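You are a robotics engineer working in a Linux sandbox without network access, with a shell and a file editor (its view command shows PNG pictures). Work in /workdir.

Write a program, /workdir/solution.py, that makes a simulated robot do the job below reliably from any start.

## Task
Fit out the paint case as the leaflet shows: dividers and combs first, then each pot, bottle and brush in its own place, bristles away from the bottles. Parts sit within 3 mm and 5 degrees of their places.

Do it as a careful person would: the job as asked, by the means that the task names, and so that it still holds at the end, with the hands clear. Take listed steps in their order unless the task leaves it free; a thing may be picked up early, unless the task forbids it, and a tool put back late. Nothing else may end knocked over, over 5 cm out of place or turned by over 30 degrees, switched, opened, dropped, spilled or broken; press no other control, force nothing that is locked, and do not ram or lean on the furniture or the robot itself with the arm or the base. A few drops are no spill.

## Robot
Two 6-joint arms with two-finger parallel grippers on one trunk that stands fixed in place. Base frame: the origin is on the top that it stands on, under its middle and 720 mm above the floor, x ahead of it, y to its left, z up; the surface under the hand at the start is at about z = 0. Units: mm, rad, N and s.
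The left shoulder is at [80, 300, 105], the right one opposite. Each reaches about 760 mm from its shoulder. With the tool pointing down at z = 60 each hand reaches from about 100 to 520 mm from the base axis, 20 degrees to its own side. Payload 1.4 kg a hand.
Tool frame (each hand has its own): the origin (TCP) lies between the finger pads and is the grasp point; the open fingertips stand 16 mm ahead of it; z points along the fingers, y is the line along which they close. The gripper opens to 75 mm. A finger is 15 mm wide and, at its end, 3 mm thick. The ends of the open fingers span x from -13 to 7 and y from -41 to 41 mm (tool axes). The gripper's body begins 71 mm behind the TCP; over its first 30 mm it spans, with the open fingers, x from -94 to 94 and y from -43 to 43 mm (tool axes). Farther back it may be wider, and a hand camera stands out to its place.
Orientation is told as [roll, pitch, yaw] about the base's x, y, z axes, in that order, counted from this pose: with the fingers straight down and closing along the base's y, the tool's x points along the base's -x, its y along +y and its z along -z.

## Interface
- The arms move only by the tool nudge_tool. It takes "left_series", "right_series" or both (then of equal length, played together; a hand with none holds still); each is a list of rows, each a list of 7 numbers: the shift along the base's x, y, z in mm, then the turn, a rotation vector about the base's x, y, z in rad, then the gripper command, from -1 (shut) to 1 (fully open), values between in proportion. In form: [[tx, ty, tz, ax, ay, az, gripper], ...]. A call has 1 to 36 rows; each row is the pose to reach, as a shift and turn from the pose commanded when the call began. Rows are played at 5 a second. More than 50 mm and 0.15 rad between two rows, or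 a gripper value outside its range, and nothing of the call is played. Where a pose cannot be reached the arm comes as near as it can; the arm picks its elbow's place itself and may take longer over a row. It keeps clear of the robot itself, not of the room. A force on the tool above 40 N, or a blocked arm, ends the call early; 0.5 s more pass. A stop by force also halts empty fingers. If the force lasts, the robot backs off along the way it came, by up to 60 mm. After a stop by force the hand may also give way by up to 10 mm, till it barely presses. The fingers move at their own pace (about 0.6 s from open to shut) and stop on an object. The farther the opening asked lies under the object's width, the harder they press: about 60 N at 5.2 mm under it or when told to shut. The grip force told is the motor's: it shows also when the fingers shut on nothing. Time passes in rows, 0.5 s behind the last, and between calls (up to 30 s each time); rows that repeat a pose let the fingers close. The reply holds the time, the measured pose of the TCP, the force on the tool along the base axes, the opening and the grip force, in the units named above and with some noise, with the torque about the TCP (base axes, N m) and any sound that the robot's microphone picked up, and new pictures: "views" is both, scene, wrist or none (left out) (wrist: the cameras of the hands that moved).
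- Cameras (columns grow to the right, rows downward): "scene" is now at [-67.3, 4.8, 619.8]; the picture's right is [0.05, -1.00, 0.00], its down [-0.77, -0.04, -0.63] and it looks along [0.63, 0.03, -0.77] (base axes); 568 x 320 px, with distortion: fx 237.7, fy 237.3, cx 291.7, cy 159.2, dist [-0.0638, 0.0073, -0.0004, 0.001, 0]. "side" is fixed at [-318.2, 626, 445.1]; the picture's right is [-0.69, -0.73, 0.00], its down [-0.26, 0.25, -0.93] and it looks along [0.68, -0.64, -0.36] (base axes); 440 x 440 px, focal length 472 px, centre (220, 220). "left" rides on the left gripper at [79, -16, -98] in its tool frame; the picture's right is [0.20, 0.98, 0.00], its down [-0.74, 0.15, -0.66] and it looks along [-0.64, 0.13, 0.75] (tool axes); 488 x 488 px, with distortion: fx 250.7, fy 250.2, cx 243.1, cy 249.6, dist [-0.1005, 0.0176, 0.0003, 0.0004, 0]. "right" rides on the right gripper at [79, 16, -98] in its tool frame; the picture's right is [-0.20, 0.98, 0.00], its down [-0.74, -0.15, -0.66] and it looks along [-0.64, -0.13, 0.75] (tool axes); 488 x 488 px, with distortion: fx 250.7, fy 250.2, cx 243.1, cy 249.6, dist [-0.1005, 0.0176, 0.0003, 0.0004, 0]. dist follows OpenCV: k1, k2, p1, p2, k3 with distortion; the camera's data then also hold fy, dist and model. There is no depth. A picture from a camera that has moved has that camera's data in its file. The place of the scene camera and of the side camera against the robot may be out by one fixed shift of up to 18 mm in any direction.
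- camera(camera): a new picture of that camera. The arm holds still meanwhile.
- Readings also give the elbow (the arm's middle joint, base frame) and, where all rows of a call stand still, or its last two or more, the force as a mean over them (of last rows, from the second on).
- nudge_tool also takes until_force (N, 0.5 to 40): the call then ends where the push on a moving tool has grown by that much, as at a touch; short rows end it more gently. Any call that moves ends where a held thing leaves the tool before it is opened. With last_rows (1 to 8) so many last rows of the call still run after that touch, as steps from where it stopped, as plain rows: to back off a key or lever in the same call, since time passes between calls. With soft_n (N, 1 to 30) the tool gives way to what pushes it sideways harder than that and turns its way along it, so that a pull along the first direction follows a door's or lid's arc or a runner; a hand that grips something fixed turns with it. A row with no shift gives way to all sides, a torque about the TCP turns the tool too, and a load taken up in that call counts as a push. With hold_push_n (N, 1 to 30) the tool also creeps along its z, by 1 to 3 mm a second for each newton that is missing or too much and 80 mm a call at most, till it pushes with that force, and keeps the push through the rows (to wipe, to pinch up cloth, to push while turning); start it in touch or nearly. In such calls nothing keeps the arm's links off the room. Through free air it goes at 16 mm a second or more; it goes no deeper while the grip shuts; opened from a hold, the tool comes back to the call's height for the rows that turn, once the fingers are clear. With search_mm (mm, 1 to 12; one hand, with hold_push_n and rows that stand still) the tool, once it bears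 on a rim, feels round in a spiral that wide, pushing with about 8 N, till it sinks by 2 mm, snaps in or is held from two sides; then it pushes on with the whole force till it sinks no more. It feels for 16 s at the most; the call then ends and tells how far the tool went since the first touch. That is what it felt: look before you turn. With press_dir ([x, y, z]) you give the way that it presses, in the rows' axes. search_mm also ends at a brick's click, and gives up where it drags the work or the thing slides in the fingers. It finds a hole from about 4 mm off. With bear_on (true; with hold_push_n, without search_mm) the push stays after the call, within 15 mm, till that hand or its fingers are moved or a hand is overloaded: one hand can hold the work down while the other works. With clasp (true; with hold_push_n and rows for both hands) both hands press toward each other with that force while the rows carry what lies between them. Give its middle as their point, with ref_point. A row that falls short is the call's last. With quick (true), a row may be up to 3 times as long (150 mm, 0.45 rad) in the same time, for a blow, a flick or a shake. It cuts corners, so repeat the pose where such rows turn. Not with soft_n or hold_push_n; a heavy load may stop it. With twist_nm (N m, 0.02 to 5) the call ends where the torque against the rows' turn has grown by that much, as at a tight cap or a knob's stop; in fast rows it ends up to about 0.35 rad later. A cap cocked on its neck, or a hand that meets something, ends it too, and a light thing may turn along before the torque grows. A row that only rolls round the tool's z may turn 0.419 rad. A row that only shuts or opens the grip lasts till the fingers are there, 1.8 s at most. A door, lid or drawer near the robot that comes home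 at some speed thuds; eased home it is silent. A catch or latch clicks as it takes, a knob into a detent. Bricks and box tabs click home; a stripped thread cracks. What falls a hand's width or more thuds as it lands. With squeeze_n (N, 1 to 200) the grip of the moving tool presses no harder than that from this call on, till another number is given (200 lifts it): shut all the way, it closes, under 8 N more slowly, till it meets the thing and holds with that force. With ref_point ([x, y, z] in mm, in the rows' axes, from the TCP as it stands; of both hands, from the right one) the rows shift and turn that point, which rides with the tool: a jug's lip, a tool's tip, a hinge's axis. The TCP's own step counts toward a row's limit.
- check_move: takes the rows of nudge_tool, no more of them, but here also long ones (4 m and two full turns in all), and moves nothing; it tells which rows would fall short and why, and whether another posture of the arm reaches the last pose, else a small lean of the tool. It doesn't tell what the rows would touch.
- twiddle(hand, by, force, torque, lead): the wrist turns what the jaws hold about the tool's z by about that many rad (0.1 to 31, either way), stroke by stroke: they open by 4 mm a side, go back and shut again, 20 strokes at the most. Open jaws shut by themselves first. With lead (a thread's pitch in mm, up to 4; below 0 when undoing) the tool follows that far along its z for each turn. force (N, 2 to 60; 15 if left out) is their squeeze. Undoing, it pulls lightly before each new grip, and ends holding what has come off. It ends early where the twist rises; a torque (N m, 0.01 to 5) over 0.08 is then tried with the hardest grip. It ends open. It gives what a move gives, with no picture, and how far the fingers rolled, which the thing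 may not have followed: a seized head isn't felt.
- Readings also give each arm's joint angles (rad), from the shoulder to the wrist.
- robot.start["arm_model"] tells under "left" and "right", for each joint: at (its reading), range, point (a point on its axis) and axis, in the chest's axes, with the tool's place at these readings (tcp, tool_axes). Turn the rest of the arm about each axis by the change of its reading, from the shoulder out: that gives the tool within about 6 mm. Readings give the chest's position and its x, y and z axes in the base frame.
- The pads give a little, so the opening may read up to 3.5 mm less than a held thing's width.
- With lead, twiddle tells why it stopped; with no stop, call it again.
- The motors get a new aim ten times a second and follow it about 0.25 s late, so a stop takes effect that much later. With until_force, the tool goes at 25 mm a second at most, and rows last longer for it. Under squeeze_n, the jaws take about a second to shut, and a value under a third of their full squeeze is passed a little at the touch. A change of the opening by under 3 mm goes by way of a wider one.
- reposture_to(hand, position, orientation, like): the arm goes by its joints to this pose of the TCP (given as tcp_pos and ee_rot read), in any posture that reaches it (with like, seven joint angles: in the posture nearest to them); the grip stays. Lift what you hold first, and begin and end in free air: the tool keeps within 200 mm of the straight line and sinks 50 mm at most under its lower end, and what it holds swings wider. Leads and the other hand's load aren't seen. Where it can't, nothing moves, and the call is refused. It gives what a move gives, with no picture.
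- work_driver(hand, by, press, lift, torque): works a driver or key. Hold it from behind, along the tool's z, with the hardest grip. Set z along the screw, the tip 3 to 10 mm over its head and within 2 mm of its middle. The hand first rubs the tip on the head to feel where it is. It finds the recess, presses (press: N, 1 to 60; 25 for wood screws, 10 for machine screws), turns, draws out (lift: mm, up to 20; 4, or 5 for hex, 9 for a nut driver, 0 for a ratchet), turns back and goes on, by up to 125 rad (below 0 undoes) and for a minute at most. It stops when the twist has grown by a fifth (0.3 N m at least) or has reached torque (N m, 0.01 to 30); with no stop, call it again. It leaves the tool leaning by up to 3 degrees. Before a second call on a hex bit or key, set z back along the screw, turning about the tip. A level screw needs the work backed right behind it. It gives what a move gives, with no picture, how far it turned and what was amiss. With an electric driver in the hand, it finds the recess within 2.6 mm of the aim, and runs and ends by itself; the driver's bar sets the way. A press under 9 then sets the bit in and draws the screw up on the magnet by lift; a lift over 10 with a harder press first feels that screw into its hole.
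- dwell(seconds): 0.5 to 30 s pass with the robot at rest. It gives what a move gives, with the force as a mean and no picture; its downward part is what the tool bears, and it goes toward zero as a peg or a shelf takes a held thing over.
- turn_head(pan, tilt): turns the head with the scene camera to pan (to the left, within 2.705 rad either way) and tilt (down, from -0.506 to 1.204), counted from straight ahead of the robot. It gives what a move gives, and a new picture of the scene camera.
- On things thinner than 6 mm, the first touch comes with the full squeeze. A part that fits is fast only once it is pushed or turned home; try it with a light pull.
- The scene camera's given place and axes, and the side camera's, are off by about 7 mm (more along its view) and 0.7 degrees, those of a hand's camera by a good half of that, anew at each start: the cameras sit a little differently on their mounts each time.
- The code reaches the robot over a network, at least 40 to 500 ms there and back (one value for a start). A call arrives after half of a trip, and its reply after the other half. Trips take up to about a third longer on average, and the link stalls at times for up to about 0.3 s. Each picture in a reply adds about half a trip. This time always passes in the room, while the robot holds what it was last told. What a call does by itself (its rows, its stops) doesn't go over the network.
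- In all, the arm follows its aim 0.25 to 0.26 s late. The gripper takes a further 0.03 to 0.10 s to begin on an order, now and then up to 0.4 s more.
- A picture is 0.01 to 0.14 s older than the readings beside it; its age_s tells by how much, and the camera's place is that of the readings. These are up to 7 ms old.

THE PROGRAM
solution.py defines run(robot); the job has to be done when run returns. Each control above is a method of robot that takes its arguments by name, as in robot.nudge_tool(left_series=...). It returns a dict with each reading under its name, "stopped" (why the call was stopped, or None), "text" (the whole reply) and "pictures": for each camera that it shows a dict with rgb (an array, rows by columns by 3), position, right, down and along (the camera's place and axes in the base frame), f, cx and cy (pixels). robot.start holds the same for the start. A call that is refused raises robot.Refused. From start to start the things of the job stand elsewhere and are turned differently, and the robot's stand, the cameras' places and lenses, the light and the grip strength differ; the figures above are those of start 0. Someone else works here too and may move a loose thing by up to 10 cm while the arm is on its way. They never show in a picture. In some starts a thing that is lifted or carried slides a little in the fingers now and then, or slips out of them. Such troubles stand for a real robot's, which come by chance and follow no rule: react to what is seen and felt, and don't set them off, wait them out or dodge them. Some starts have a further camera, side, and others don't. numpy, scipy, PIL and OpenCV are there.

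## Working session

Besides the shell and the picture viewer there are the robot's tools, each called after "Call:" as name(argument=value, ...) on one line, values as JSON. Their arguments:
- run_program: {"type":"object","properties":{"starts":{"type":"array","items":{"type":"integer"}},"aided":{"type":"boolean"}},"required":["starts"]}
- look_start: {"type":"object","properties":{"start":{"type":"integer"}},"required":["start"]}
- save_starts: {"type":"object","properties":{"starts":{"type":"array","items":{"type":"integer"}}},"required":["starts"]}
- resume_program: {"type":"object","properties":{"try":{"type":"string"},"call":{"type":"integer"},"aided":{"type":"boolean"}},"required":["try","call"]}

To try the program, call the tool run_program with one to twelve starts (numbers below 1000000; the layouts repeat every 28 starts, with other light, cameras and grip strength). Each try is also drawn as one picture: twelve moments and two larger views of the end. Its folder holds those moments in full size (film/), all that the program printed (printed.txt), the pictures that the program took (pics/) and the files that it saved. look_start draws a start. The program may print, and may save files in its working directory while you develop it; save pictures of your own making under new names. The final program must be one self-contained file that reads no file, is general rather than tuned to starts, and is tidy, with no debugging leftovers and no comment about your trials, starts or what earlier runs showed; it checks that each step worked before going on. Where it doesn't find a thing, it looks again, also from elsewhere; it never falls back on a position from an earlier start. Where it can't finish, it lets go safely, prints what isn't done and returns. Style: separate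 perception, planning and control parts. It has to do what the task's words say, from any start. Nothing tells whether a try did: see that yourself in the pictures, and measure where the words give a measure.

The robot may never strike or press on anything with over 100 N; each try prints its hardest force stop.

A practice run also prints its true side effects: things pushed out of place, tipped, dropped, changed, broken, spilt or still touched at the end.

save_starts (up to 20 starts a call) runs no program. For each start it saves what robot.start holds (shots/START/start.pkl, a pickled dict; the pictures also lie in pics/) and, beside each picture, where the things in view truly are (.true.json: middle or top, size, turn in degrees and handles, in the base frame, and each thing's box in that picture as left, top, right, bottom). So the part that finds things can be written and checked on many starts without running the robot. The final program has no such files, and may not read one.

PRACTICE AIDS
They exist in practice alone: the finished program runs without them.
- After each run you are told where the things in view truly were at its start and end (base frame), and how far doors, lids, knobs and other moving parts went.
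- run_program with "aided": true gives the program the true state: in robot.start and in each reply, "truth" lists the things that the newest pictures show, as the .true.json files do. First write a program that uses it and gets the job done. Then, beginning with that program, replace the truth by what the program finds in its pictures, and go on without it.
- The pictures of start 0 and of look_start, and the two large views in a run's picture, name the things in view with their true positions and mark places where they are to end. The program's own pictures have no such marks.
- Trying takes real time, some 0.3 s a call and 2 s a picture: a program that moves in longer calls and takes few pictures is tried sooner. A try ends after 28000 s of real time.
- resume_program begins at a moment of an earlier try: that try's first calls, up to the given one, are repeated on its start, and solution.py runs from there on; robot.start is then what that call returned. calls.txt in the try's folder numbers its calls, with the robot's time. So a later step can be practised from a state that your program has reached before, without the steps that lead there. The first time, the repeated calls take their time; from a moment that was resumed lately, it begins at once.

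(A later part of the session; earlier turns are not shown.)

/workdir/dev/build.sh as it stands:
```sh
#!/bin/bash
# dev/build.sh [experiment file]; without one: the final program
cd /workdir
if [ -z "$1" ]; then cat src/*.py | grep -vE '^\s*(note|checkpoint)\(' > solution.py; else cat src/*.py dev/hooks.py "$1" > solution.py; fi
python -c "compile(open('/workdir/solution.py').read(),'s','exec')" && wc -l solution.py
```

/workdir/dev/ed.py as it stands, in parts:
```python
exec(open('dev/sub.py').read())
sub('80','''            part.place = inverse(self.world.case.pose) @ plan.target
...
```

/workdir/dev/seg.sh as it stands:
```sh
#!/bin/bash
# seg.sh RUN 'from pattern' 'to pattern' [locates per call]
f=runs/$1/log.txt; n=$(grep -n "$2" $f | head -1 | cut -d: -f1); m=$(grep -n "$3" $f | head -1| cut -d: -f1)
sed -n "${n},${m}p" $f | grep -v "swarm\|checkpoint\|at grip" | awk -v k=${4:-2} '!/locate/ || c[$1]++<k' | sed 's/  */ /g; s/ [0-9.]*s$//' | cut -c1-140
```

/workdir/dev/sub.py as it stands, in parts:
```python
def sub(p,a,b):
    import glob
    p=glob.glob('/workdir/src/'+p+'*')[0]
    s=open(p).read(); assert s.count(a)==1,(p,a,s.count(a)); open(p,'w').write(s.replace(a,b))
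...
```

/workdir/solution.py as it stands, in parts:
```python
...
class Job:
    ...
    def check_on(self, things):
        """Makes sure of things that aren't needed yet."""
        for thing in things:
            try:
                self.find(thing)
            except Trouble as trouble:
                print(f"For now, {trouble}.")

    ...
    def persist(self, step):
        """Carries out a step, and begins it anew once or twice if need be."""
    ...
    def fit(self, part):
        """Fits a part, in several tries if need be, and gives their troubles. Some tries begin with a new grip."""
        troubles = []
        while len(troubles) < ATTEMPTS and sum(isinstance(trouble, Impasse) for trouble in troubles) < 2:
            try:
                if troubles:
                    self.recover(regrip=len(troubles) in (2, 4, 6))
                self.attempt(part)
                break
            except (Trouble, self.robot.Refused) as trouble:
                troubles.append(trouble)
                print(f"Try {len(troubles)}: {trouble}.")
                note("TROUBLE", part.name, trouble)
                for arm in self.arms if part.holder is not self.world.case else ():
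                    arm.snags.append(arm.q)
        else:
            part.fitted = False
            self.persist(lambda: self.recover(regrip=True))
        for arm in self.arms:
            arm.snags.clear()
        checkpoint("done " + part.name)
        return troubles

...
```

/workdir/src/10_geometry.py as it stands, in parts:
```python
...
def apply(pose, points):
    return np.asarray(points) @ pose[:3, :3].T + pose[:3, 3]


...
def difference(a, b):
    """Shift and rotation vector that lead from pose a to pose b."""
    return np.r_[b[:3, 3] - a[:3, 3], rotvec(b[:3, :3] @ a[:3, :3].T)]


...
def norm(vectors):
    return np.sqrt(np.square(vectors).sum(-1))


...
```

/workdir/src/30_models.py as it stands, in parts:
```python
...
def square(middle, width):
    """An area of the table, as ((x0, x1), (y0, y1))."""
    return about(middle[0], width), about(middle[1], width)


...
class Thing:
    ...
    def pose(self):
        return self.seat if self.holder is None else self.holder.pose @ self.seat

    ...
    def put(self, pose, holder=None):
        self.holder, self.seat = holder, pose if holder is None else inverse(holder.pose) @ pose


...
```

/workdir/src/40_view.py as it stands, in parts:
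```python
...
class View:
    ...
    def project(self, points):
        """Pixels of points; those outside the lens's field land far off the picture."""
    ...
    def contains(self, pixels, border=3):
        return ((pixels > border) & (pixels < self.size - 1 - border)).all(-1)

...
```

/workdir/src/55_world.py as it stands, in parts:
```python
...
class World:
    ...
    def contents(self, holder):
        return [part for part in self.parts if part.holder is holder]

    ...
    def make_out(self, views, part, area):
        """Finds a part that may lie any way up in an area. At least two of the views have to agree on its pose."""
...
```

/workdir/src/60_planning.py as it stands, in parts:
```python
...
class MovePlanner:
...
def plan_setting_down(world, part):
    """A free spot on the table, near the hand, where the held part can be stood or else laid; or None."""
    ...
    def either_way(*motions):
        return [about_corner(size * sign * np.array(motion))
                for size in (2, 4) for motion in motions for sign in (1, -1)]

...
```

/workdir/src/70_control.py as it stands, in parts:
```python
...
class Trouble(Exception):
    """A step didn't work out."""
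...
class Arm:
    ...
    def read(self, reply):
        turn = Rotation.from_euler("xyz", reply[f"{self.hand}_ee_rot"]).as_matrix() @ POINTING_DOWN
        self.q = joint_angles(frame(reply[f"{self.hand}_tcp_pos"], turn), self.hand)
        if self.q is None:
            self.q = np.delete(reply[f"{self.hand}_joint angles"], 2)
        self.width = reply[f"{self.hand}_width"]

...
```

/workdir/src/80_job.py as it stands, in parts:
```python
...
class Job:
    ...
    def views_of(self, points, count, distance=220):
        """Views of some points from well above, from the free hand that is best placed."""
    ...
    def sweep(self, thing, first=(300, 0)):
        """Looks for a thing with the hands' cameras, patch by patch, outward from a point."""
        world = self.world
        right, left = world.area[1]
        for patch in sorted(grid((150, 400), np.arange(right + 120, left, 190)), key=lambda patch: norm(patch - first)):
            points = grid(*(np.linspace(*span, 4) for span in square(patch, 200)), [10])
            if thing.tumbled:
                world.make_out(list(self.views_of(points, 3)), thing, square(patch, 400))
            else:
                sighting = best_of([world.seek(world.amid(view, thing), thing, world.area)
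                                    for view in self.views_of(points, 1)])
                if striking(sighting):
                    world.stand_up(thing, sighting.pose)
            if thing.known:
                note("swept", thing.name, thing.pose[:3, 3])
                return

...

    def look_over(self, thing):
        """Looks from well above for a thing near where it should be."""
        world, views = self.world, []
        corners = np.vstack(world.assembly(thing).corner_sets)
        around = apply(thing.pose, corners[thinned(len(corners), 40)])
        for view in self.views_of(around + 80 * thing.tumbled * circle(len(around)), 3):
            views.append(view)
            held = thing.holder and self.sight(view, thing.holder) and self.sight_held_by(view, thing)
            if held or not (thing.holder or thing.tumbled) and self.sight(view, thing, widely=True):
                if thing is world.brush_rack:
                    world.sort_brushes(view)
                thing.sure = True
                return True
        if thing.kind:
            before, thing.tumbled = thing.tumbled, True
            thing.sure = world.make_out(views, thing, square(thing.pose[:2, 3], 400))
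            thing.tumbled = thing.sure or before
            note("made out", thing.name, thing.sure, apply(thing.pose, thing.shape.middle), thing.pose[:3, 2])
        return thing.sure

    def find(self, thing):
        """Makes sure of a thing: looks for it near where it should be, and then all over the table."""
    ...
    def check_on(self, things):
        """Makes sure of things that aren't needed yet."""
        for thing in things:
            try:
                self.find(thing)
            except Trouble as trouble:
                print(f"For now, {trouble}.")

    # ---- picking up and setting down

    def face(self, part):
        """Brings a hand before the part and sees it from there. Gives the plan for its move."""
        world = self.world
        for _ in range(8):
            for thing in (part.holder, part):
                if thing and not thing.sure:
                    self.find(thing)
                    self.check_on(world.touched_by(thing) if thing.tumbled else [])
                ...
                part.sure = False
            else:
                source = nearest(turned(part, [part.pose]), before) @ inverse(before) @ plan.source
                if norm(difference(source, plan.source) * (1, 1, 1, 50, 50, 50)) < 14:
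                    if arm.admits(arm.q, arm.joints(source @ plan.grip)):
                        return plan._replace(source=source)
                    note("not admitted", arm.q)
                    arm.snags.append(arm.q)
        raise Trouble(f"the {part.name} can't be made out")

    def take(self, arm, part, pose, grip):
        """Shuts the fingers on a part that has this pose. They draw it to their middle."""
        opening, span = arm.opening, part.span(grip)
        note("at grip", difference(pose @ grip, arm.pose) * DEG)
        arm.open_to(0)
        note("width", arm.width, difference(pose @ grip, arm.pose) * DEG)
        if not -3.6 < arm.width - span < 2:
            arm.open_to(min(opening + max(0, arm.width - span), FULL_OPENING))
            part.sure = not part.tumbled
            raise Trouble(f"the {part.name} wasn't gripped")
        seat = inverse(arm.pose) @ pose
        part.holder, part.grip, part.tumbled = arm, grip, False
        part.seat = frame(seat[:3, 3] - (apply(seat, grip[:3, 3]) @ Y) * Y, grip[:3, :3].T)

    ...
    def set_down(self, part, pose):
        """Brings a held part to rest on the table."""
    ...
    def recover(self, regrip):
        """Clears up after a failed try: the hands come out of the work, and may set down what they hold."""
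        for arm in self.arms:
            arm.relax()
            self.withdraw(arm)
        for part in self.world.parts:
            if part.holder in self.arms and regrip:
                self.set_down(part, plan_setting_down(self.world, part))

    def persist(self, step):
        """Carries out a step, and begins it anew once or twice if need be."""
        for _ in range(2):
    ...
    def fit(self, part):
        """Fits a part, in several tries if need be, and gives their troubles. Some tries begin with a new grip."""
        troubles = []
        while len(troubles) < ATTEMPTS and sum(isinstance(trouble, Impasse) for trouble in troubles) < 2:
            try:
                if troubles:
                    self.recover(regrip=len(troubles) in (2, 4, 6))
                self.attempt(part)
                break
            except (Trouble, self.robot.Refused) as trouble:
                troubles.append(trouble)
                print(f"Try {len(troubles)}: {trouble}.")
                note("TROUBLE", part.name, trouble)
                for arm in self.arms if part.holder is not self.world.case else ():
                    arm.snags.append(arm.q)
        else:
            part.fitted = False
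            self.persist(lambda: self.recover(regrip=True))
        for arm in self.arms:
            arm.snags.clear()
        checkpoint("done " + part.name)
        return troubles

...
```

```bash
cd /workdir; dev/seg.sh 041_start20 'DISPLACED short divider 3' 'RESULT short divider 3' 2 | cut -c1-120; grep -n "def way_in" -A48 src/60_planning.py
```

```text
1711 DISPLACED short divider 3 B [494.8 457.61 15. ] [ 82.51 59.02 -6.22 -1.3 -0.05 -15.69]
1711 plan short divider 3 left 1.05 False 19 [ 3. 0. 29. 0. -0.15 0. ]
1714 locate ['divider rack'] e0.64 c0.90 s1.86 sh1.00 [ 0.04 -0.95 1.39 0.43 0.01 -0.14]
1714 locate ['short divider 1'] e0.80 c0.45 s1.32 sh0.69 [ 0.09 -0.42 0.16 3.54 0.01 -0.05]
1717 width 0.10 [ 1.15 0.96 1.78 0.22 -0.43 -0.04]
1718 TROUBLE short divider 3 the short divider 3 wasn't gripped
1726 plan short divider 3 left 2.58 False 19 [ 3. 0. 29. 0. -0.45 0. ]
1730 locate ['divider rack'] e0.62 c0.89 s1.83 sh1.00 [ 0.24 0.2 1.18 0.46 -0.11 0.02]
1730 locate ['short divider 1'] e0.68 c0.39 s1.16 sh0.75 [-0.51 0.64 0.17 5.03 0.01 -0.04]
1734 locate ['divider rack'] e0.63 c0.89 s1.79 sh0.97 [ 0.69 0.54 0.2 -0.18 0.08 0.08]
1734 locate ['short divider 1'] e0.57 c0.72 s1.26 sh0.87 [-6.33 -0.45 2.54 7.2 -0. 0.22]
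1737 plan short divider 3 None inf False None None
1737 TROUBLE short divider 3 the short divider 3 is out of reach
1745 locate ['divider rack'] e0.61 c0.89 s1.74 sh1.00 [ 0.17 -0.43 0.89 0.7 -0.11 0.04]
1745 locate ['divider rack'] e0.62 c0.92 s1.72 sh1.00 [ 0.56 -16.68 0.9 0.71 -0.07 2.96]
1749 locate ['divider rack'] e0.62 c0.90 s1.77 sh0.93 [-1.81 0.08 -0.01 -0.12 0.39 -0.09]
1749 locate ['short divider 1'] e0.77 c0.72 s1.51 sh0.55 [ 1.56 -0.54 -0.09 -3.07 0.03 0.07]
1752 plan short divider 3 None inf False None None
1752 TROUBLE short divider 3 the short divider 3 is out of reach
1756 RESULT short divider 3 False
495:def way_in(part, place, side):
496-    """The steps that lead a part well into its place; the first is in free air.
497-
498-    A tight part goes in tipped, so that one edge finds the slot and the slope draws the rest after it.
499-    It is tipped towards the arm, whose side of the place is given. A soft arm that bears on something
500-    drifts outward, so the outer corner leads.
501-    """
502-    axes = levelled(place, 0) if part.kind == "bottle" else planar(*place[:2, 3])
503-    corner = {"long": (-2.5, 139 * side, 0), "short": (33.5, 2.5 * side, 0), "comb": (48, 6 * side, 0),
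504-              "bottle": (16, 0, 0)}.get(part.kind, (0, 0, 0))
505-    foot = raised(axes, place[2, 3])
506-
507-    def about_corner(motion):
508-        return foot @ twist(np.array(motion, float), corner) @ inverse(foot)
509-
510-    def at(height, x=0.0, y=0.0, tip_x=0.0, tip_y=0.0, yaw=0.0):
511-        """The corner so high above the mouth and so far aside; tips lower the +x end and the arm's side."""
512-        return about_corner((x, side * y, part.mouth + height - place[2, 3], -side * tip_y, tip_x, side * yaw)) @ place
513-
514-    def step(*poses, mark=corner, slack=3.0, shifts=()):
515-        return Step(poses, apply(inverse(place) @ foot, mark), slack, shifts)
516-
517-    def either_way(*motions):
518-        return [about_corner(size * sign * np.array(motion))
519-                for size in (2, 4) for motion in motions for sign in (1, -1)]
520-
521-    along_x, along_y = (1, 0, 0, 0, 0, 0), (0, 1, 0, 0, 0, 0)
522-    if part.kind == "long":
523-        far = (-2.5, -139 * side, 0)
524-        inward = [about_corner((x, -side * y, 0, 0, 0, 0)) for x, y in ((0, 2), (2, 1), (-2, 1), (4, 3), (-4, 3))]
525-        swung = [about_corner((0, 2 * side, 0, 0, 0, 0)), *either_way((0, 0, 0, 0, 0, 0.004))]
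526-        return [step(at(3, 1.2, -2.2, -0.2, 0.045)),
527-                step(at(-6, 1.2, -2.2, -0.2, 0.045), slack=3.5, shifts=inward),
528-                step(at(-5, 0, 1.5, -0.16, 0.025), at(-5, 0, 1.5, -0.16, -0.01, 0.005), at(-8, 0, 1, -0.06, -0.01),
529-                     mark=far, slack=6, shifts=swung),
530-                step(at(-16), mark=far, slack=6)]
531-    if part.kind == "short":
532-        return [step(at(3, -2.2, -1.2, 0, 0.18)),
533-                step(at(-7.5, -2.2, -1.2, 0, 0.14), slack=4.2, shifts=either_way(along_y, along_x)),
534-                step(at(-10, -1), at(-14, 1.5), at(-24, 1), slack=4, shifts=either_way(along_x))]
535-    if part.kind == "comb":
536-        return [step(at(3, -2.5, -1.2, 0.045, 0.12)),
537-                step(at(-6.5, -2.5, -1.2, 0.045, 0.12), slack=4, shifts=either_way(along_y, along_x)),
538-                step(at(-6.5, 2, 0, 0.045, 0.06), at(-8.5, 1.5), mark=(-48, 0, 0), slack=5,
539-                     shifts=either_way(along_x, (0, 0, 0, 0, 0, 0.01)))]
540-    if part.kind == "bottle":
541-        return [step(at(3, -1.5, 0, 0.1)),
542-                step(at(-3, -1.5, 0, 0.1), at(-11, 0.5, 0, 0.06), slack=5, shifts=either_way(along_x, along_y))]
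543-    if part.kind == "pot":
```

```bash
cd /workdir; grep -c "TROUBLE long divider" runs/03[3-8]*/log.txt | grep -v ':0' ; ls -d runs/03[3-8]* | wc -l; for d in runs/03[78]*; do awk '/plan long divider/{f=1} /done long divider/{f=0} f && /step [012]/{gsub(/  +/," "); sub(/ slack.*/,""); sub(/^[0-9]+ +step /,""); printf "%s | ", $0} END{print ""}' $d/log.txt | sed 's/\[ /[/g' | awk -v d=$d '{n=split($0,a,"|"); if(n>4) print d, $0}'; done | cut -c1-700
```

```text
runs/034_start12/log.txt:6
runs/034_start13/log.txt:3
runs/034_start14/log.txt:2
runs/034_start15/log.txt:3
runs/036_start14/log.txt:2
runs/036_start15/log.txt:2
runs/036_start16/log.txt:1
runs/036_start17/log.txt:3
runs/036_start18/log.txt:3
runs/037_start46/log.txt:1
38
runs/037_start40 0 [2.18 -0.81 4.99] | 0 [1.42 -3.7 1.18] | 1 [3.42 -7.55 10.46] | 1 [0.12 -0.9 0.5 ] | 2 [-0.38 -0.54 1.87] | 
runs/037_start42 0 [1.28 0.32 4.82] | 0 [1.27 3.58 1.5 ] | 1 [-0.74 1.94 0.95] | 2 [-0.68 1. 0.42] | 
runs/037_start46 0 [1.42 1.97 5.78] | 0 [2.5 -2.43 3.83] | 0 [2.74 -2.85 2.08] | 1 [3.25 -5.2 10.82] | 1 [2.31 -4.46 10.75] | 1 [4.29 -5.23 10.79] | 1 [1.84 -4.7 10.67] | 1 [6.6 -4.89 10.73] | 1 [-1. -5.14 10.14] | 0 [0.79 -0.29 1.66] | 1 [0.92 -1.03 1.12] | 2 [0.24 -0.55 -0.64] | 
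runs/038_start53 0 [1.31 -0.36 5.01] | 0 [0.7 3.56 0.67] | 1 [-1.24 1.59 -0.37] | 2 [-1.31 1.55 -0.4 ] | 
runs/038_start56 0 [1.05 -0.31 5.22] | 0 [-0.42 1.41 0.7 ] | 1 [0.14 1.26 4.07] | 2 [-0.88 1.47 1.27] | 
```

```bash
cd /workdir; grep -h "TROUBLE" runs/03[78]*/log.txt | sed -E 's/^[0-9]+ +TROUBLE //; s/ [0-9] / /g; s/(red|orange|yellow|green|blue|purple|black|brown|oil) //g' | sort | uniq -c | sort -rn; grep -n "def side_of" -A5 src/60_planning.py; grep -n "def plan_transfer" -A22 src/60_planning.py; grep -n "snags" src/60_planning.py src/70_control.py
```

```text
     19 brush the brush isn't in its place
     16 pot the pot isn't in its place
      6 brush the brush is out of reach
      3 pot the pot is out of reach
      2 pot the left arm was stopped: stopped in row (left hand): the held thing left the tool; the commanded pose is now the measuone
      2 pot the left arm was stopped: out of reach
      2 comb the comb doesn't go in
      2 brush the brush doesn't go in
      2 bottle the right arm was stopped: stopped in row 10 (right hand): the held thing left the tool; the commanded pose is now the measuone
      1 short divider the short divider is out of reach
      1 short divider the right arm can't reach
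      1 short divider the left arm can't reach
      1 pot the right arm was stopped: stopped in row 24 (right hand): the held thing left the tool; the commanded pose is now the measuone
      1 pot the right arm was stopped: stopped in row 19 (right hand): the held thing left the tool; the commanded pose is now the measuone
      1 pot the right arm was stopped: stopped in row 16 (right hand): the held thing left the tool; the commanded pose is now the measuone
      1 pot the right arm was stopped: stopped in row 11 (right hand): the held thing left the tool; the commanded pose is now the measuone
      1 pot the right arm was stopped: stopped in row (right hand): the held thing left the tool; the commanded pose is now the measuone
      1 pot the right arm was stopped: out of reach
      1 long divider the long divider doesn't go in
      1 comb the left arm was stopped: stopped in row 10 (left hand): the held thing left the tool; the commanded pose is now the measuone
      1 comb the left arm was stopped: stopped in row (left hand): the held thing left the tool; the commanded pose is now the measuone
      1 comb the comb wasn't gripped
      1 brush there is no room to set the brush down
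      1 brush the left arm was stopped: stopped in row (left hand): the held thing left the tool; the commanded pose is now the measuone
      1 brush the brush wasn't gripped
      1 bottle the right arm was stopped: stopped in row (right hand): the held thing left the tool; the commanded pose is now the measuone
      1 bottle the bottle isn't in its place
487:def side_of(arm, pose):
488-    return 1 if arm.base[1] > pose[1, 3] else -1
489-
490-
491-def over(part, place):
492-    return raised(place, part.mouth - place[2, 3] + HOVER)
429:def plan_transfer(world, arms, part):
430-    """The best transfer of a part, and the opening for it.
431-
432-    Where there is none, the fingers open less, or they pinch a leaning part as if it didn't lean.
433-    """
434-    options = [(part.pose, part.gap), (part.pose, LEAST_GAP)]
435-    if part.flat and part.tumbled:
436-        options += [(unrolled(part), gap) for gap in (24, part.gap, LEAST_GAP)]
437-    for pose, gap in options:
438-        transfer = MovePlanner(world, arms, part, pose, gap).best()
439-        if transfer.arm:
440-            return transfer, part.span(transfer.grip) + gap
441-    return NO_TRANSFER, None
442-
443-
444-def plan_setting_down(world, part):
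445-    """A free spot on the table, near the hand, where the held part can be stood or else laid; or None."""
446-    planner, stances = MovePlanner(world, [part.holder], part), []
447-    for attitude in part.attitudes:
448-        for spot in sorted(free_spots(world, part, attitude), key=lambda spot: norm(difference(part.pose, spot)[:2])):
449-            lowest = apply(spot @ part.grip, planner.room(part.holder, part.grip).points)[:, 2].min()
450-            spot = raised(spot, np.clip(2 - lowest, 0, 9))  # the fingertips may reach below a thin part
451-            stances.append(planner.standing(part.holder, part.grip, spot))
src/60_planning.py:259:                for snag in arm.snags:
src/60_planning.py:273:            doubtful = from_body < 90 and (arm.snags or arm.other.snags)
src/70_control.py:38:        self.snags = []  # postures in which something went wrong
```

```bash
cd /workdir; sed -n 228,428p src/60_planning.py
```

```text
    for share, yaw, lean in itertools.product(shares, (0, np.pi), LEANS):
        tips = (share * reach, 0, max(0.7 - half + 7 * abs(np.sin(lean)), half - 11))
        grips.append((2 * lean ** 2, resting @ backed_off(hand_pose(tips, yaw, lean), 15.5)))
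    return grips


def meeting_poses(giver, grip, onward):
    """Poses in the air in which two hands can hold a part, each from its own side."""
    side = np.sign(giver.base[1])
    u, _, v = np.linalg.svd(np.outer((0, -side, -1), grip[:3, 2]) + np.outer((0, side, -1), onward[:3, 2]))
    turn = u @ np.diag([1, 1, np.linalg.det(u @ v)]) @ v
    return [frame(position, rot(RANDOM.normal(size=3) * 0.4) @ turn) @ frame(-onward[:3, 3])
            for position in RANDOM.uniform((200, -90, 150), (400, 90, 260), (80, 3))]


def narrowness(clear):
    return 0.04 * max(0.0, 8 - clear) ** 2 if clear >= 0.2 else np.inf


def best_stance(room, courses, grip, wanted=None):
    """The cost and the first pose of the best of a part's courses. It is gripped or let go at that pose.

    At the course's last pose, the hand's camera should see the points that are wanted.
    """
    arm, rated = room.arm, []
    for course in courses:
        tools = [pose @ grip for pose in course]
        if tools[0][2, 2] < -0.3 and strain(arm.calibration.joints(tools[0])) < np.inf:
            postures = [arm.calibration.joints(tool) for tool in (backed_off(tools[0], LOOK_BACK), *tools)]
            cost = max(map(strain, postures))
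            if cost < np.inf:
                for snag in arm.snags:
                    cost += max(0.0, 1.5 - 3 * norm(postures[:2] - snag).min())
                    cost += 0.7 * (norm(difference(arm.calibration.tool(snag), tools[0])[:3]) < 90)
                if wanted is not None:
                    cost += 4 * max(0.0, 0.5 - in_field(tools[-1] @ arm.calibration.mount, wanted).mean())
                rated.append((cost, course[0], postures))
    best = (np.inf, None)
    for cost, pose, postures in sorted(rated, key=lambda row: row[0]):
        if cost >= best[0]:
            break
        cost += narrowness(room.along([postures[1], postures[0], *postures[2:], *np.linspace(*postures[:2], 5)[2:4]]))
        if cost < best[0]:
            from_body, from_plinths = np.min([room.from_body(q) for q in postures[:2]], 0)
            cost += 0.03 * max(0.0, 54 - from_body) + 0.04 * np.clip(22 - from_plinths, 0, 12) ** 2
            doubtful = from_body < 90 and (arm.snags or arm.other.snags)
            if cost < best[0] and (not doubtful or arm.admits(*postures[:2])):
                best = cost, pose
    return best


def fittest(ways, stance, count=6):
    """The few best of the ways (cost, arm, grip) to take a stance, each with the stance's cost and pose."""
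    rated = [(cost + own, arm, grip, pose) for cost, arm, grip in ways for own, pose in [stance(arm, grip)]]
    return sorted((way for way in rated if way[0] < np.inf), key=lambda way: way[0])[:count]


class MovePlanner:
    """Chooses the arm, the grip and the stances that bring a part to its place, or to a spot on the way."""

    def __init__(self, world, arms, part, pose=None, gap=None):
        """The part may be taken to have another pose, and the fingers to open by another gap, than is usual."""
        self.world, self.arms, self.part, case = world, arms, part, world.case.pose
        self.pose, self.gap = part.pose if pose is None else pose, gap or part.gap
        self.rooms = functools.cache(lambda arm, span: Room(world, arm, span + self.gap, without=[part]))
        self.ways = sorted(self.either_arm(grips_of(part)), key=lambda way: way[0])
        self.entries = {arm: [self.entry(arm, place) for place in turned(part, [part.place])] for arm in arms}
        self.landmarks = apply(case, CASE.edge_points[::20])

    def entry(self, arm, place):
        """The part's poses in its place, at the mouth, and over it."""
        part, case = self.part, self.world.case.pose
        return case @ [place, way_in(part, place, side_of(arm, case @ place))[0].poses[0], over(part, place)]

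    def either_arm(self, grips):
        return [(cost, arm, grip) for arm in self.arms for cost, grip in grips]

    def room(self, arm, grip):
        return self.rooms(arm, self.part.span(grip))

    def standing(self, arm, grip, pose=None):
        """The best stance at the part, where it is or in another pose."""
        poses = turned(self.part, [self.pose if pose is None else pose])
        return best_stance(self.room(arm, grip), [(own, raised(own, LIFT)) for own in poses], grip)

    def fitting(self, arm, grip):
        return best_stance(self.room(arm, grip), self.entries[arm], grip, self.landmarks)

    def direct(self):
        best = NO_TRANSFER
        for cost, arm, grip in self.ways:
            taking, source = self.standing(arm, grip) if cost < best.cost else (np.inf, None)
            if cost + taking < best.cost:
                leaving, target = self.fitting(arm, grip)
                if cost + taking + leaving < best.cost:
                    best = Transfer(cost + taking + leaving, arm, grip, source, target, False)
        return best

    def above_table(self, ways):
        """Those of the ways that suit the part as it stands on the table."""
        def clear(arm, grip):
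            room = self.room(arm, grip)
            return (apply(grip, room.points)[:, 2] - room.radii).min() + self.part.rest

        return [(cost, arm, grip) for cost, arm, grip in ways if clear(arm, grip) > 0.3 + 5 * self.part.round]

    def relay(self, ways, takers, attitude=SAME):
        """A transfer in one of the ways to a free spot, where the part rests in an attitude for the takers to grip."""
        part, givers = self.part, fittest(ways, self.standing)
        if not givers or not takers:
            return NO_TRANSFER

        def rough(spot, cost, arm, grip, _):
            tools = [raised(spot @ turn @ grip, 50) for turn in part.symmetries[::1 + part.turns // 8]]
            return cost + min([np.inf] + [strain(arm.calibration.joints(tool)) for tool in tools if tool[2, 2] < -0.55])

        spots = sorted(free_spots(self.world, part, attitude),
                       key=lambda spot: sum(min(rough(spot, *way) for way in group) for group in (givers, takers)))
        best = NO_TRANSFER
        for count, spot in enumerate(spots[:30]):
            if count >= 6 and best.arm:
                break
            onward = min(cost + self.standing(arm, grip, spot)[0] for cost, arm, grip, _ in takers)
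            for cost, arm, grip, source in givers:
                leaving, target = self.standing(arm, grip, spot) if cost + onward < best.cost else (np.inf, None)
                if cost + leaving + onward < best.cost:
                    best = Transfer(cost + leaving + onward, arm, grip, source, target, True)
        return best

    def righting(self, takers):
        """A transfer that stands a fallen part up, or else lays it where that can be done."""
        ways = self.either_arm(righting_grips(self.part))
        upright = self.above_table(ways)
        standing_up = self.relay(upright, takers)
        slanted = [(*way, None) for way in upright if way[0] < 0.01 and way[2][2, 2] > -0.75]
        laying = NO_TRANSFER if standing_up.cost < RELAY_COST + 2 else self.relay(ways, slanted, LYING)
        return laying if laying.cost + 2 * RELAY_COST < standing_up.cost else standing_up

    def meeting(self, giver, grip, onward):
        """The cost and the pose of the best meeting in the air, at which the other hand takes the part."""
        part, taker, span = self.part, giver.other, self.part.span(grip)

        def postures(pose):
            return [arm.calibration.joints(backed_off(pose @ own, back))
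                    for arm, own in ((giver, grip), (taker, onward)) for back in (0, LOOK_BACK)]

        rated = sorted(((sum(map(strain, postures(pose))) / 2, pose) for pose in meeting_poses(giver, grip, onward)),
                       key=lambda row: row[0])
        for cost, pose in itertools.takewhile(lambda row: row[0] < np.inf, rated[:4]):
            giving, _, *taking = postures(pose)
            room = Room(self.world, giver, span, part, inverse(grip), other=(taking[1], part.width))
            if room.at(giving) > HANDS_APART:
                room = Room(self.world, taker, part.width + part.gap, without=[part], other=(giving, span))
                clear = room.along(taking)
                if clear > HANDS_APART:
                    return cost + 0.05 * (AMPLE - clear), pose
        return np.inf, None

    def passing(self):
        """A transfer that lifts a fallen flat part near an end, and hands it to the other arm the right way up."""
        ways = [way for attitude in ROLLED[1:] for way in self.either_arm(grips_along(self.part, attitude, (-1, 1)))]
        givers, best = fittest(ways, self.standing, 10), NO_TRANSFER
        takers = [(cost + min(self.fitting(arm, grip)[0], RELAY_COST + 2), arm, grip) for cost, arm, grip in self.ways
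                  if any(arm is giver[1].other for giver in givers)]
        pairs = sorted(itertools.product(givers, takers), key=lambda pair: pair[0][0] + pair[1][0])
        for (cost, giver, grip, source), (own, taker, onward) in pairs:
            if taker is not giver and cost + own + 1.5 < best.cost and norm((grip - onward)[:3, 3]) > 30:
                meeting, pose = self.meeting(giver, grip, onward)
                if cost + own + meeting < best.cost:
                    best = Transfer(cost + own + meeting, giver, grip, source, pose, True, onward)
        return best

    def shifting(self, attitude):
        """A transfer that takes a cramped flat part wherever it can be gripped, and sets it down in the open."""
        ways = self.either_arm(grips_along(self.part, attitude, np.linspace(-1.3, 1.3, 9) if self.part.kind == "long"
                                           else np.linspace(-1, 1, 5)))
        takers = [(*way, None) for way in self.either_arm(grips_along(self.part, attitude, (-1, 1))) if way[0] < 0.05]
        return self.relay(ways, takers, attitude)

    def best(self):
        part, direct = self.part, self.direct()
        if direct.cost < RELAY_COST + 1:
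            return direct
        ways, fallen = self.above_table(self.ways), not part.holder and part.fallen(part.pose)
        takers = fittest(ways, self.fitting)
        relay = self.righting(takers) if part.round and part.fallen(part.pose) else self.relay(ways, takers)
        if part.flat and fallen and relay.cost > RELAY_COST:
            relay = cheapest(relay, self.passing())
        if part.flat and part.tumbled and cheapest(relay, direct) is NO_TRANSFER:
            relay = cheapest(*map(self.shifting, ROLLED))
        return relay if relay.cost + RELAY_COST < direct.cost else direct


def unrolled(part):
    """The pose of a flat part that leans, if it rested squarely on its face or its edge, as low as it is."""
    pose, quarter = part.pose, np.pi / 2
    roll = np.arctan2(pose[2, 1], pose[2, 2])
    even = pose @ twist(np.r_[0, 0, 0, (np.round(roll / quarter) * quarter - roll) * X], part.shape.middle)
    return raised(even, apply(pose, part.bulk)[:, 2].min() - apply(even, part.bulk)[:, 2].min())
```

```bash
cd /workdir; cp -r src src_bak10; cat dev/sub.py; grep -n "def contains" -A4 src/40_view.py; python - <<'E'
exec(open('dev/sub.py').read())
sub('60', '''*either_way((0, 0, 0, 0, 0, 0.004))]''', '''*either_way(along_x, (0, 0, 0, 0, 0, 0.004))]''')
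sub('80', '''            thing.sure = world.make_out(views, thing, square(thing.pose[:2, 3], 400))
            thing.tumbled = thing.sure or before
''', '''            thing.sure = self.make_out(views, thing, thing.pose[:2, 3])
            thing.tumbled = thing.sure or before
''')
sub('80', '''                world.make_out(list(self.views_of(points, 3)), thing, square(patch, 400))
''', '''                world.make_out(list(self.views_of(points, 3)), thing, square(patch, 400))
''')
sub('80', '''    def look_over(self, thing):
''', '''    def make_out(self, views, part, spot):
        """Finds a part that may lie any way up near a spot. If it is cut off in a view, new ones are taken."""
        if not self.world.make_out(views, part, square(spot, 400)):
            return False
        bulk = apply(part.pose, part.bulk)
        if not all(view.contains(view.project(bulk)).all() for view in views):
            self.world.make_out(list(self.views_of(bulk, 3)), part, square(bulk.mean(0), 400))
        return True

    def look_over(self, thing):
''')
sub('80', '''    # ---- picking up and setting down
''', '''    def question_holder(self, part):
        """A divider that can't be had from its slot, though that hasn't moved, has been taken out of it."""
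        world, holder, before = self.world, part.holder, part.pose
        if holder in (world.stand, world.rack):
            self.find(holder)
            if norm(difference(before, part.pose)[:3]) < 10:
                part.put(part.pose)
                part.sure, part.tumbled, holder.sure = False, True, bool(world.contents(holder))

    # ---- picking up and setting down
''')
sub('80', '''        raise Trouble(f"the {part.name} can't be made out")
''', '''        raise Missing(f"the {part.name} can't be made out")
''')
sub('80', '''            raise Trouble(f"the {part.name} wasn't gripped")
''', '''            raise Missing(f"the {part.name} wasn't gripped")
''')
sub('80', '''                    self.recover(regrip=len(troubles) in (2, 4, 6))
''', '''                    self.recover(regrip=len(troubles) in (2, 4, 6))
                    if isinstance(troubles[-1], Missing):
                        self.question_holder(part)
''')
sub('80', '''            if part.holder in self.arms and regrip:
                self.set_down(part, plan_setting_down(self.world, part))
''', '''            if part.holder in self.arms and regrip:
                self.set_down(part, plan_setting_down(self.world, part))
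                if part.kind == "short":  # it may have been held the wrong way round
                    part.sure, part.tumbled = False, True
''')
E
grep -n "class Impasse" -B4 -A4 src/*.py
```

```text
def sub(p,a,b):
    import glob
    p=glob.glob('/workdir/src/'+p+'*')[0]
    s=open(p).read(); assert s.count(a)==1,(p,a,s.count(a)); open(p,'w').write(s.replace(a,b))
def cut(p,a,b,new):
    "replace from the start of a up to the start of b"
    import glob
    p=glob.glob('/workdir/src/'+p+'*')[0]
    s=open(p).read(); assert s.count(a)==1,(p,a,s.count(a)); i=s.index(a); j=len(s) if b is None else s.index(b,i+1); open(p,'w').write(s[:i]+new+s[j:])
94:    def contains(self, pixels, border=3):
95-        return ((pixels > border) & (pixels < self.size - 1 - border)).all(-1)
96-
97-    def sees(self, points):
98-        pixels = self.project(points)
src/70_control.py-7-class Trouble(Exception):
src/70_control.py-8-    """A step didn't work out."""
src/70_control.py-9-
src/70_control.py-10-
src/70_control.py:11:class Impasse(Trouble):
src/70_control.py-12-    """A step didn't work out, and is unlikely to as things stand."""
src/70_control.py-13-
src/70_control.py-14-
src/70_control.py-15-def camera_pose(picture):
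```

```bash
cd /workdir; python - <<'E'
exec(open('dev/sub.py').read())
sub('70', '''class Impasse(Trouble):
''', '''class Missing(Trouble):
    """A part wasn't where it seemed to be."""


class Impasse(Trouble):
''')
sub('80', '''            self.find(holder)
            if norm''', '''            self.check_on([holder])
            if norm''')
sub('80', '''            self.persist(lambda: self.recover(regrip=True))
''', '''            self.persist(lambda: self.recover(regrip=True))
            self.question_holder(part)
''')
E
cat > dev/e10.py <<'E'
E
sed -e "s/todo = .*/todo = [('long divider', 'B'), ('short divider 1', 'B'), ('short divider 3', 'B'), ('comb 1', 'B')]/" dev/e9.py > dev/e10.py; dev/build.sh && awk 'length>120' solution.py; python dev/unused.py solution.py; dev/build.sh dev/e10.py
```

```text
2746 solution.py
once []
attrs never read set()
undefined set()
2871 solution.py
```

Call:
run_program(starts=[14,20,9,18,3,25], aided=true)

```text
start 14: the program ran to its end; ended at 1255 s after 1353 calls; force stops 0; side effects: none; picture: runs/042_start14/film.png
truly, at the start (base frame, mm): wooden paint case middle [372.0, 33.0, 22.0], turned -88.0 degrees; long divider middle [188.0, 50.0, 20.0], turned -90.0 degrees; short divider middle [442.0, 450.0, 20.0], turned -110.0 degrees; short divider middle [430.0, 416.0, 20.0], turned -110.0 degrees; short divider middle [417.0, 382.0, 20.0], turned -110.0 degrees; short divider middle [405.0, 349.0, 20.0], turned -110.0 degrees; short divider middle [392.0, 315.0, 20.0], turned -110.0 degrees; brush comb middle [238.0, 102.0, 15.0], turned -1.0 degrees; brush comb middle [70.0, 83.0, 15.0], turned 65.0 degrees; red paint pot middle [228.0, -112.0, 28.0], turned 103.0 degrees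; orange paint pot middle [519.0, -235.0, 28.0], turned -84.0 degrees; yellow paint pot middle [100.0, -88.0, 28.0], turned -55.0 degrees; green paint pot middle [163.0, -170.0, 28.0], turned -33.0 degrees; blue paint pot middle [296.0, -177.0, 28.0], turned -65.0 degrees; purple paint pot middle [174.0, -304.0, 28.0], turned 161.0 degrees; oil bottle middle [377.0, -337.0, 37.0], turned 179.0 degrees
truly, at the end (base frame, mm): wooden paint case middle [371.0, 34.0, 22.0], turned -87.0 degrees; long divider middle [408.0, 35.0, 27.0], turned -87.0 degrees; short divider middle [422.0, 126.0, 27.0], turned -88.0 degrees; short divider middle [431.0, 419.0, 20.0], turned -110.0 degrees; short divider middle [425.0, 81.0, 27.0], turned -88.0 degrees; short divider middle [406.0, 352.0, 20.0], turned -110.0 degrees; short divider middle [393.0, 318.0, 20.0], turned -111.0 degrees; brush comb middle [238.0, 102.0, 15.0], turned -1.0 degrees; brush comb middle [335.0, 92.0, 20.0], turned 93.0 degrees; red paint pot middle [228.0, -112.0, 28.0], turned 103.0 degrees; orange paint pot middle [519.0, -235.0, 28.0], turned -84.0 degrees; yellow paint pot middle [100.0, -88.0, 28.0], turned -55.0 degrees; green paint pot middle [163.0, -170.0, 28.0], turned -33.0 degrees; blue paint pot middle [296.0, -177.0, 28.0], turned -65.0 degrees; purple paint pot middle [174.0, -304.0, 28.0], turned 161.0 degrees; oil bottle middle [377.0, -337.0, 37.0], turned 179.0 degrees
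Try 1: the long divider can't be made out.
Try 2: the long divider can't be made out.
Try 3: the long divider doesn't go in.
long divider B True
short divider 1 B True
Try 1: the short divider 3 wasn't gripped.
short divider 3 B True
comb 1 B True
calls 1353 wall 1179

start 20: the program ran to its end; ended at 701 s after 384 calls; force stops 0; side effects: none; picture: runs/042_start20/film.png
truly, at the start (base frame, mm): wooden paint case middle [387.0, 120.0, 22.0], turned -91.0 degrees; long divider middle [183.0, 118.0, 20.0], turned -88.0 degrees; short divider middle [398.0, 464.0, 20.0], turned -80.0 degrees; short divider middle [405.0, 428.0, 20.0], turned -80.0 degrees; short divider middle [411.0, 393.0, 20.0], turned -80.0 degrees; short divider middle [418.0, 358.0, 20.0], turned -80.0 degrees; short divider middle [424.0, 322.0, 20.0], turned -80.0 degrees; brush comb middle [254.0, 139.0, 15.0], turned 169.0 degrees; brush comb middle [252.0, -88.0, 15.0], turned -151.0 degrees; red paint pot middle [131.0, -135.0, 28.0], turned -2.0 degrees; orange paint pot middle [313.0, -206.0, 28.0], turned 107.0 degrees; yellow paint pot middle [337.0, -133.0, 28.0], turned -86.0 degrees; green paint pot middle [407.0, -167.0, 28.0], turned 25.0 degrees; blue paint pot middle [116.0, -60.0, 28.0], turned 111.0 degrees; purple paint pot middle [123.0, 92.0, 28.0], turned -114.0 degrees; oil bottle middle [149.0, -275.0, 37.0], turned -171.0 degrees
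truly, at the end (base frame, mm): wooden paint case middle [387.0, 120.0, 22.0], turned -90.0 degrees; long divider middle [424.0, 120.0, 27.0], turned -90.0 degrees; short divider middle [442.0, 210.0, 27.0], turned -90.0 degrees; short divider middle [404.0, 433.0, 20.0], turned -79.0 degrees; short divider middle [443.0, 165.0, 27.0], turned -90.0 degrees; short divider middle [418.0, 363.0, 20.0], turned -79.0 degrees; short divider middle [425.0, 327.0, 20.0], turned -79.0 degrees; brush comb middle [354.0, 181.0, 20.0], turned -90.0 degrees; brush comb middle [252.0, -88.0, 15.0], turned -151.0 degrees; red paint pot middle [131.0, -135.0, 28.0], turned -2.0 degrees; orange paint pot middle [313.0, -206.0, 28.0], turned 107.0 degrees; yellow paint pot middle [337.0, -133.0, 28.0], turned -86.0 degrees; green paint pot middle [407.0, -167.0, 28.0], turned 25.0 degrees; blue paint pot middle [116.0, -60.0, 28.0], turned 111.0 degrees; purple paint pot middle [123.0, 92.0, 28.0], turned -114.0 degrees; oil bottle middle [149.0, -275.0, 37.0], turned -171.0 degrees
long divider B True
short divider 1 B True
Try 1: the short divider 3 wasn't gripped.
short divider 3 B True
comb 1 B True
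calls 384 wall 675

start 9: the program ran to its end; ended at 810 s after 457 calls; force stops 0; side effects: pb short0 on the floor; picture: runs/042_start9/film.png
truly, at the start (base frame, mm): wooden paint case middle [381.0, 372.0, 22.0], turned -92.0 degrees; long divider middle [180.0, 386.0, 20.0], turned -88.0 degrees; short divider middle [446.0, 785.0, 20.0], turned -80.0 degrees; short divider middle [452.0, 749.0, 20.0], turned -80.0 degrees; short divider middle [459.0, 714.0, 20.0], turned -80.0 degrees; short divider middle [465.0, 678.0, 20.0], turned -80.0 degrees; short divider middle [472.0, 643.0, 20.0], turned -80.0 degrees; brush comb middle [242.0, 484.0, 15.0], turned 4.0 degrees; brush comb middle [256.0, 362.0, 15.0], turned 179.0 degrees; red paint pot middle [234.0, 248.0, 28.0], turned 175.0 degrees; orange paint pot middle [294.0, 131.0, 28.0], turned -83.0 degrees; yellow paint pot middle [234.0, -12.0, 28.0], turned 67.0 degrees; green paint pot middle [163.0, 179.0, 28.0], turned -90.0 degrees; blue paint pot middle [367.0, 124.0, 28.0], turned 148.0 degrees; purple paint pot middle [122.0, 409.0, 28.0], turned 123.0 degrees; oil bottle middle [433.0, 131.0, 37.0], turned -36.0 degrees
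truly, at the end (base frame, mm): wooden paint case middle [381.0, 372.0, 22.0], turned -92.0 degrees; long divider middle [418.0, 371.0, 27.0], turned 88.0 degrees; short divider middle [172.0, 129.0, -717.0], turned 115.0 degrees; short divider middle [440.0, 460.0, 27.0], turned -92.0 degrees; short divider middle [368.0, 697.0, 15.0], turned -69.0 degrees; short divider middle [467.0, 673.0, 20.0], turned -79.0 degrees; short divider middle [474.0, 638.0, 20.0], turned -79.0 degrees; brush comb middle [242.0, 484.0, 15.0], turned 4.0 degrees; brush comb middle [350.0, 433.0, 20.0], turned 88.0 degrees; red paint pot middle [234.0, 248.0, 28.0], turned 175.0 degrees; orange paint pot middle [294.0, 131.0, 28.0], turned -83.0 degrees; yellow paint pot middle [234.0, -12.0, 28.0], turned 67.0 degrees; green paint pot middle [163.0, 179.0, 28.0], turned -90.0 degrees; blue paint pot middle [367.0, 124.0, 28.0], turned 148.0 degrees; purple paint pot middle [84.0, 420.0, 28.0], turned 147.0 degrees; oil bottle middle [433.0, 131.0, 37.0], turned -36.0 degrees
long divider B True
Try 1: the left arm can't reach.
Try 2: the left arm can't reach.
Try 3: the left arm can't reach.
Try 4: the left arm can't reach.
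Try 5: the left arm can't reach.
Try 6: the left arm can't reach.
Try 7: the left arm can't reach.
Once more, as the left arm can't reach.
short divider 1 B False
short divider 3 B True
comb 1 B True
calls 457 wall 681

start 18: the program ran to its end; ended at 847 s after 477 calls; force stops 0; side effects: none; picture: runs/042_start18/film.png
truly, at the start (base frame, mm): wooden paint case middle [380.0, 195.0, 22.0], turned -93.0 degrees; long divider middle [204.0, 201.0, 20.0], turned -87.0 degrees; short divider middle [430.0, 583.0, 20.0], turned -100.0 degrees; short divider middle [424.0, 548.0, 20.0], turned -100.0 degrees; short divider middle [418.0, 512.0, 20.0], turned -100.0 degrees; short divider middle [412.0, 477.0, 20.0], turned -100.0 degrees; short divider middle [406.0, 441.0, 20.0], turned -100.0 degrees; brush comb middle [249.0, 280.0, 15.0], turned 178.0 degrees; brush comb middle [124.0, 183.0, 15.0], turned 122.0 degrees; red paint pot middle [461.0, -151.0, 28.0], turned -174.0 degrees; orange paint pot middle [502.0, -95.0, 28.0], turned 6.0 degrees; yellow paint pot middle [423.0, -39.0, 28.0], turned -106.0 degrees; green paint pot middle [254.0, -21.0, 28.0], turned 132.0 degrees; blue paint pot middle [108.0, -163.0, 28.0], turned -47.0 degrees; purple paint pot middle [115.0, 31.0, 28.0], turned -102.0 degrees; oil bottle middle [257.0, -118.0, 37.0], turned 62.0 degrees
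truly, at the end (base frame, mm): wooden paint case middle [381.0, 195.0, 22.0], turned -93.0 degrees; long divider middle [418.0, 193.0, 27.0], turned -93.0 degrees; short divider middle [441.0, 282.0, 27.0], turned -93.0 degrees; short divider middle [424.0, 551.0, 20.0], turned -100.0 degrees; short divider middle [438.0, 237.0, 27.0], turned -93.0 degrees; short divider middle [412.0, 480.0, 20.0], turned -100.0 degrees; short divider middle [406.0, 445.0, 20.0], turned -100.0 degrees; brush comb middle [351.0, 257.0, 20.0], turned -93.0 degrees; brush comb middle [124.0, 183.0, 15.0], turned 122.0 degrees; red paint pot middle [461.0, -151.0, 28.0], turned -174.0 degrees; orange paint pot middle [502.0, -95.0, 28.0], turned 6.0 degrees; yellow paint pot middle [423.0, -39.0, 28.0], turned -106.0 degrees; green paint pot middle [254.0, -21.0, 28.0], turned 132.0 degrees; blue paint pot middle [108.0, -163.0, 28.0], turned -47.0 degrees; purple paint pot middle [115.0, 31.0, 28.0], turned -102.0 degrees; oil bottle middle [257.0, -118.0, 37.0], turned 62.0 degrees
long divider B True
Try 1: the short divider 1 wasn't gripped.
short divider 1 B True
Try 1: the short divider 3 wasn't gripped.
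Try 2: the short divider 3 wasn't gripped.
short divider 3 B True
comb 1 B True
calls 477 wall 739

start 3: the program ran to its end; ended at 601 s after 356 calls; force stops 0; side effects: none; picture: runs/042_start3/film.png
truly, at the start (base frame, mm): wooden paint case middle [365.0, -111.0, 22.0], turned -91.0 degrees; long divider middle [151.0, -123.0, 20.0], turned -80.0 degrees; short divider middle [400.0, 230.0, 20.0], turned -90.0 degrees; short divider middle [400.0, 194.0, 20.0], turned -90.0 degrees; short divider middle [400.0, 158.0, 20.0], turned -90.0 degrees; short divider middle [400.0, 122.0, 20.0], turned -90.0 degrees; short divider middle [400.0, 86.0, 20.0], turned -90.0 degrees; brush comb middle [238.0, -23.0, 15.0], turned 0.0 degrees; brush comb middle [232.0, -201.0, 15.0], turned -165.0 degrees; red paint pot middle [253.0, -408.0, 28.0], turned -32.0 degrees; orange paint pot middle [364.0, -402.0, 28.0], turned -178.0 degrees; yellow paint pot middle [481.0, -525.0, 28.0], turned -149.0 degrees; green paint pot middle [388.0, -320.0, 28.0], turned -74.0 degrees; blue paint pot middle [261.0, -502.0, 28.0], turned 132.0 degrees; purple paint pot middle [125.0, -522.0, 28.0], turned -34.0 degrees; oil bottle middle [222.0, -307.0, 37.0], turned 73.0 degrees
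truly, at the end (base frame, mm): wooden paint case middle [366.0, -111.0, 22.0], turned -91.0 degrees; long divider middle [402.0, -112.0, 27.0], turned -91.0 degrees; short divider middle [422.0, -22.0, 27.0], turned -90.0 degrees; short divider middle [401.0, 201.0, 20.0], turned -90.0 degrees; short divider middle [483.0, 195.0, 15.0], turned -92.0 degrees; short divider middle [421.0, -67.0, 27.0], turned -90.0 degrees; short divider middle [401.0, 91.0, 20.0], turned -90.0 degrees; brush comb middle [238.0, -23.0, 15.0], turned 0.0 degrees; brush comb middle [333.0, -51.0, 20.0], turned 89.0 degrees; red paint pot middle [253.0, -408.0, 28.0], turned -32.0 degrees; orange paint pot middle [364.0, -402.0, 28.0], turned -178.0 degrees; yellow paint pot middle [481.0, -525.0, 28.0], turned -149.0 degrees; green paint pot middle [388.0, -320.0, 28.0], turned -74.0 degrees; blue paint pot middle [261.0, -502.0, 28.0], turned 132.0 degrees; purple paint pot middle [125.0, -522.0, 28.0], turned -34.0 degrees; oil bottle middle [222.0, -307.0, 37.0], turned 73.0 degrees
long divider B True
short divider 1 B True
Try 1: the short divider 3 is out of reach.
short divider 3 B True
comb 1 B True
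calls 355 wall 586

start 25: the program ran to its end; ended at 652 s after 339 calls; force stops 0; side effects: none; picture: runs/042_start25/film.png
truly, at the start (base frame, mm): wooden paint case middle [373.0, 5.0, 22.0], turned -86.0 degrees; long divider middle [184.0, 62.0, 20.0], turned -92.0 degrees; short divider middle [415.0, 379.0, 20.0], turned -74.0 degrees; short divider middle [425.0, 344.0, 20.0], turned -74.0 degrees; short divider middle [435.0, 310.0, 20.0], turned -74.0 degrees; short divider middle [445.0, 275.0, 20.0], turned -74.0 degrees; short divider middle [455.0, 241.0, 20.0], turned -74.0 degrees; brush comb middle [243.0, 54.0, 15.0], turned -5.0 degrees; brush comb middle [229.0, -80.0, 15.0], turned 20.0 degrees; red paint pot middle [520.0, -283.0, 28.0], turned 61.0 degrees; orange paint pot middle [184.0, -186.0, 28.0], turned -31.0 degrees; yellow paint pot middle [125.0, -93.0, 28.0], turned 175.0 degrees; green paint pot middle [391.0, -345.0, 28.0], turned 102.0 degrees; blue paint pot middle [118.0, -27.0, 28.0], turned -116.0 degrees; purple paint pot middle [312.0, -239.0, 28.0], turned -174.0 degrees; oil bottle middle [203.0, -321.0, 37.0], turned -88.0 degrees
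truly, at the end (base frame, mm): wooden paint case middle [373.0, 5.0, 22.0], turned -86.0 degrees; long divider middle [410.0, 7.0, 27.0], turned -86.0 degrees; short divider middle [423.0, 98.0, 27.0], turned -86.0 degrees; short divider middle [424.0, 347.0, 20.0], turned -74.0 degrees; short divider middle [426.0, 53.0, 27.0], turned -86.0 degrees; short divider middle [444.0, 278.0, 20.0], turned -74.0 degrees; short divider middle [454.0, 243.0, 20.0], turned -74.0 degrees; brush comb middle [336.0, 62.0, 20.0], turned 94.0 degrees; brush comb middle [229.0, -80.0, 15.0], turned 20.0 degrees; red paint pot middle [520.0, -283.0, 28.0], turned 61.0 degrees; orange paint pot middle [184.0, -186.0, 28.0], turned -31.0 degrees; yellow paint pot middle [125.0, -93.0, 28.0], turned 175.0 degrees; green paint pot middle [391.0, -345.0, 28.0], turned 102.0 degrees; blue paint pot middle [118.0, -27.0, 28.0], turned -116.0 degrees; purple paint pot middle [312.0, -239.0, 28.0], turned -174.0 degrees; oil bottle middle [203.0, -321.0, 37.0], turned -88.0 degrees
long divider B True
short divider 1 B True
Try 1: the short divider 3 wasn't gripped.
short divider 3 B True
comb 1 B True
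calls 339 wall 608
```

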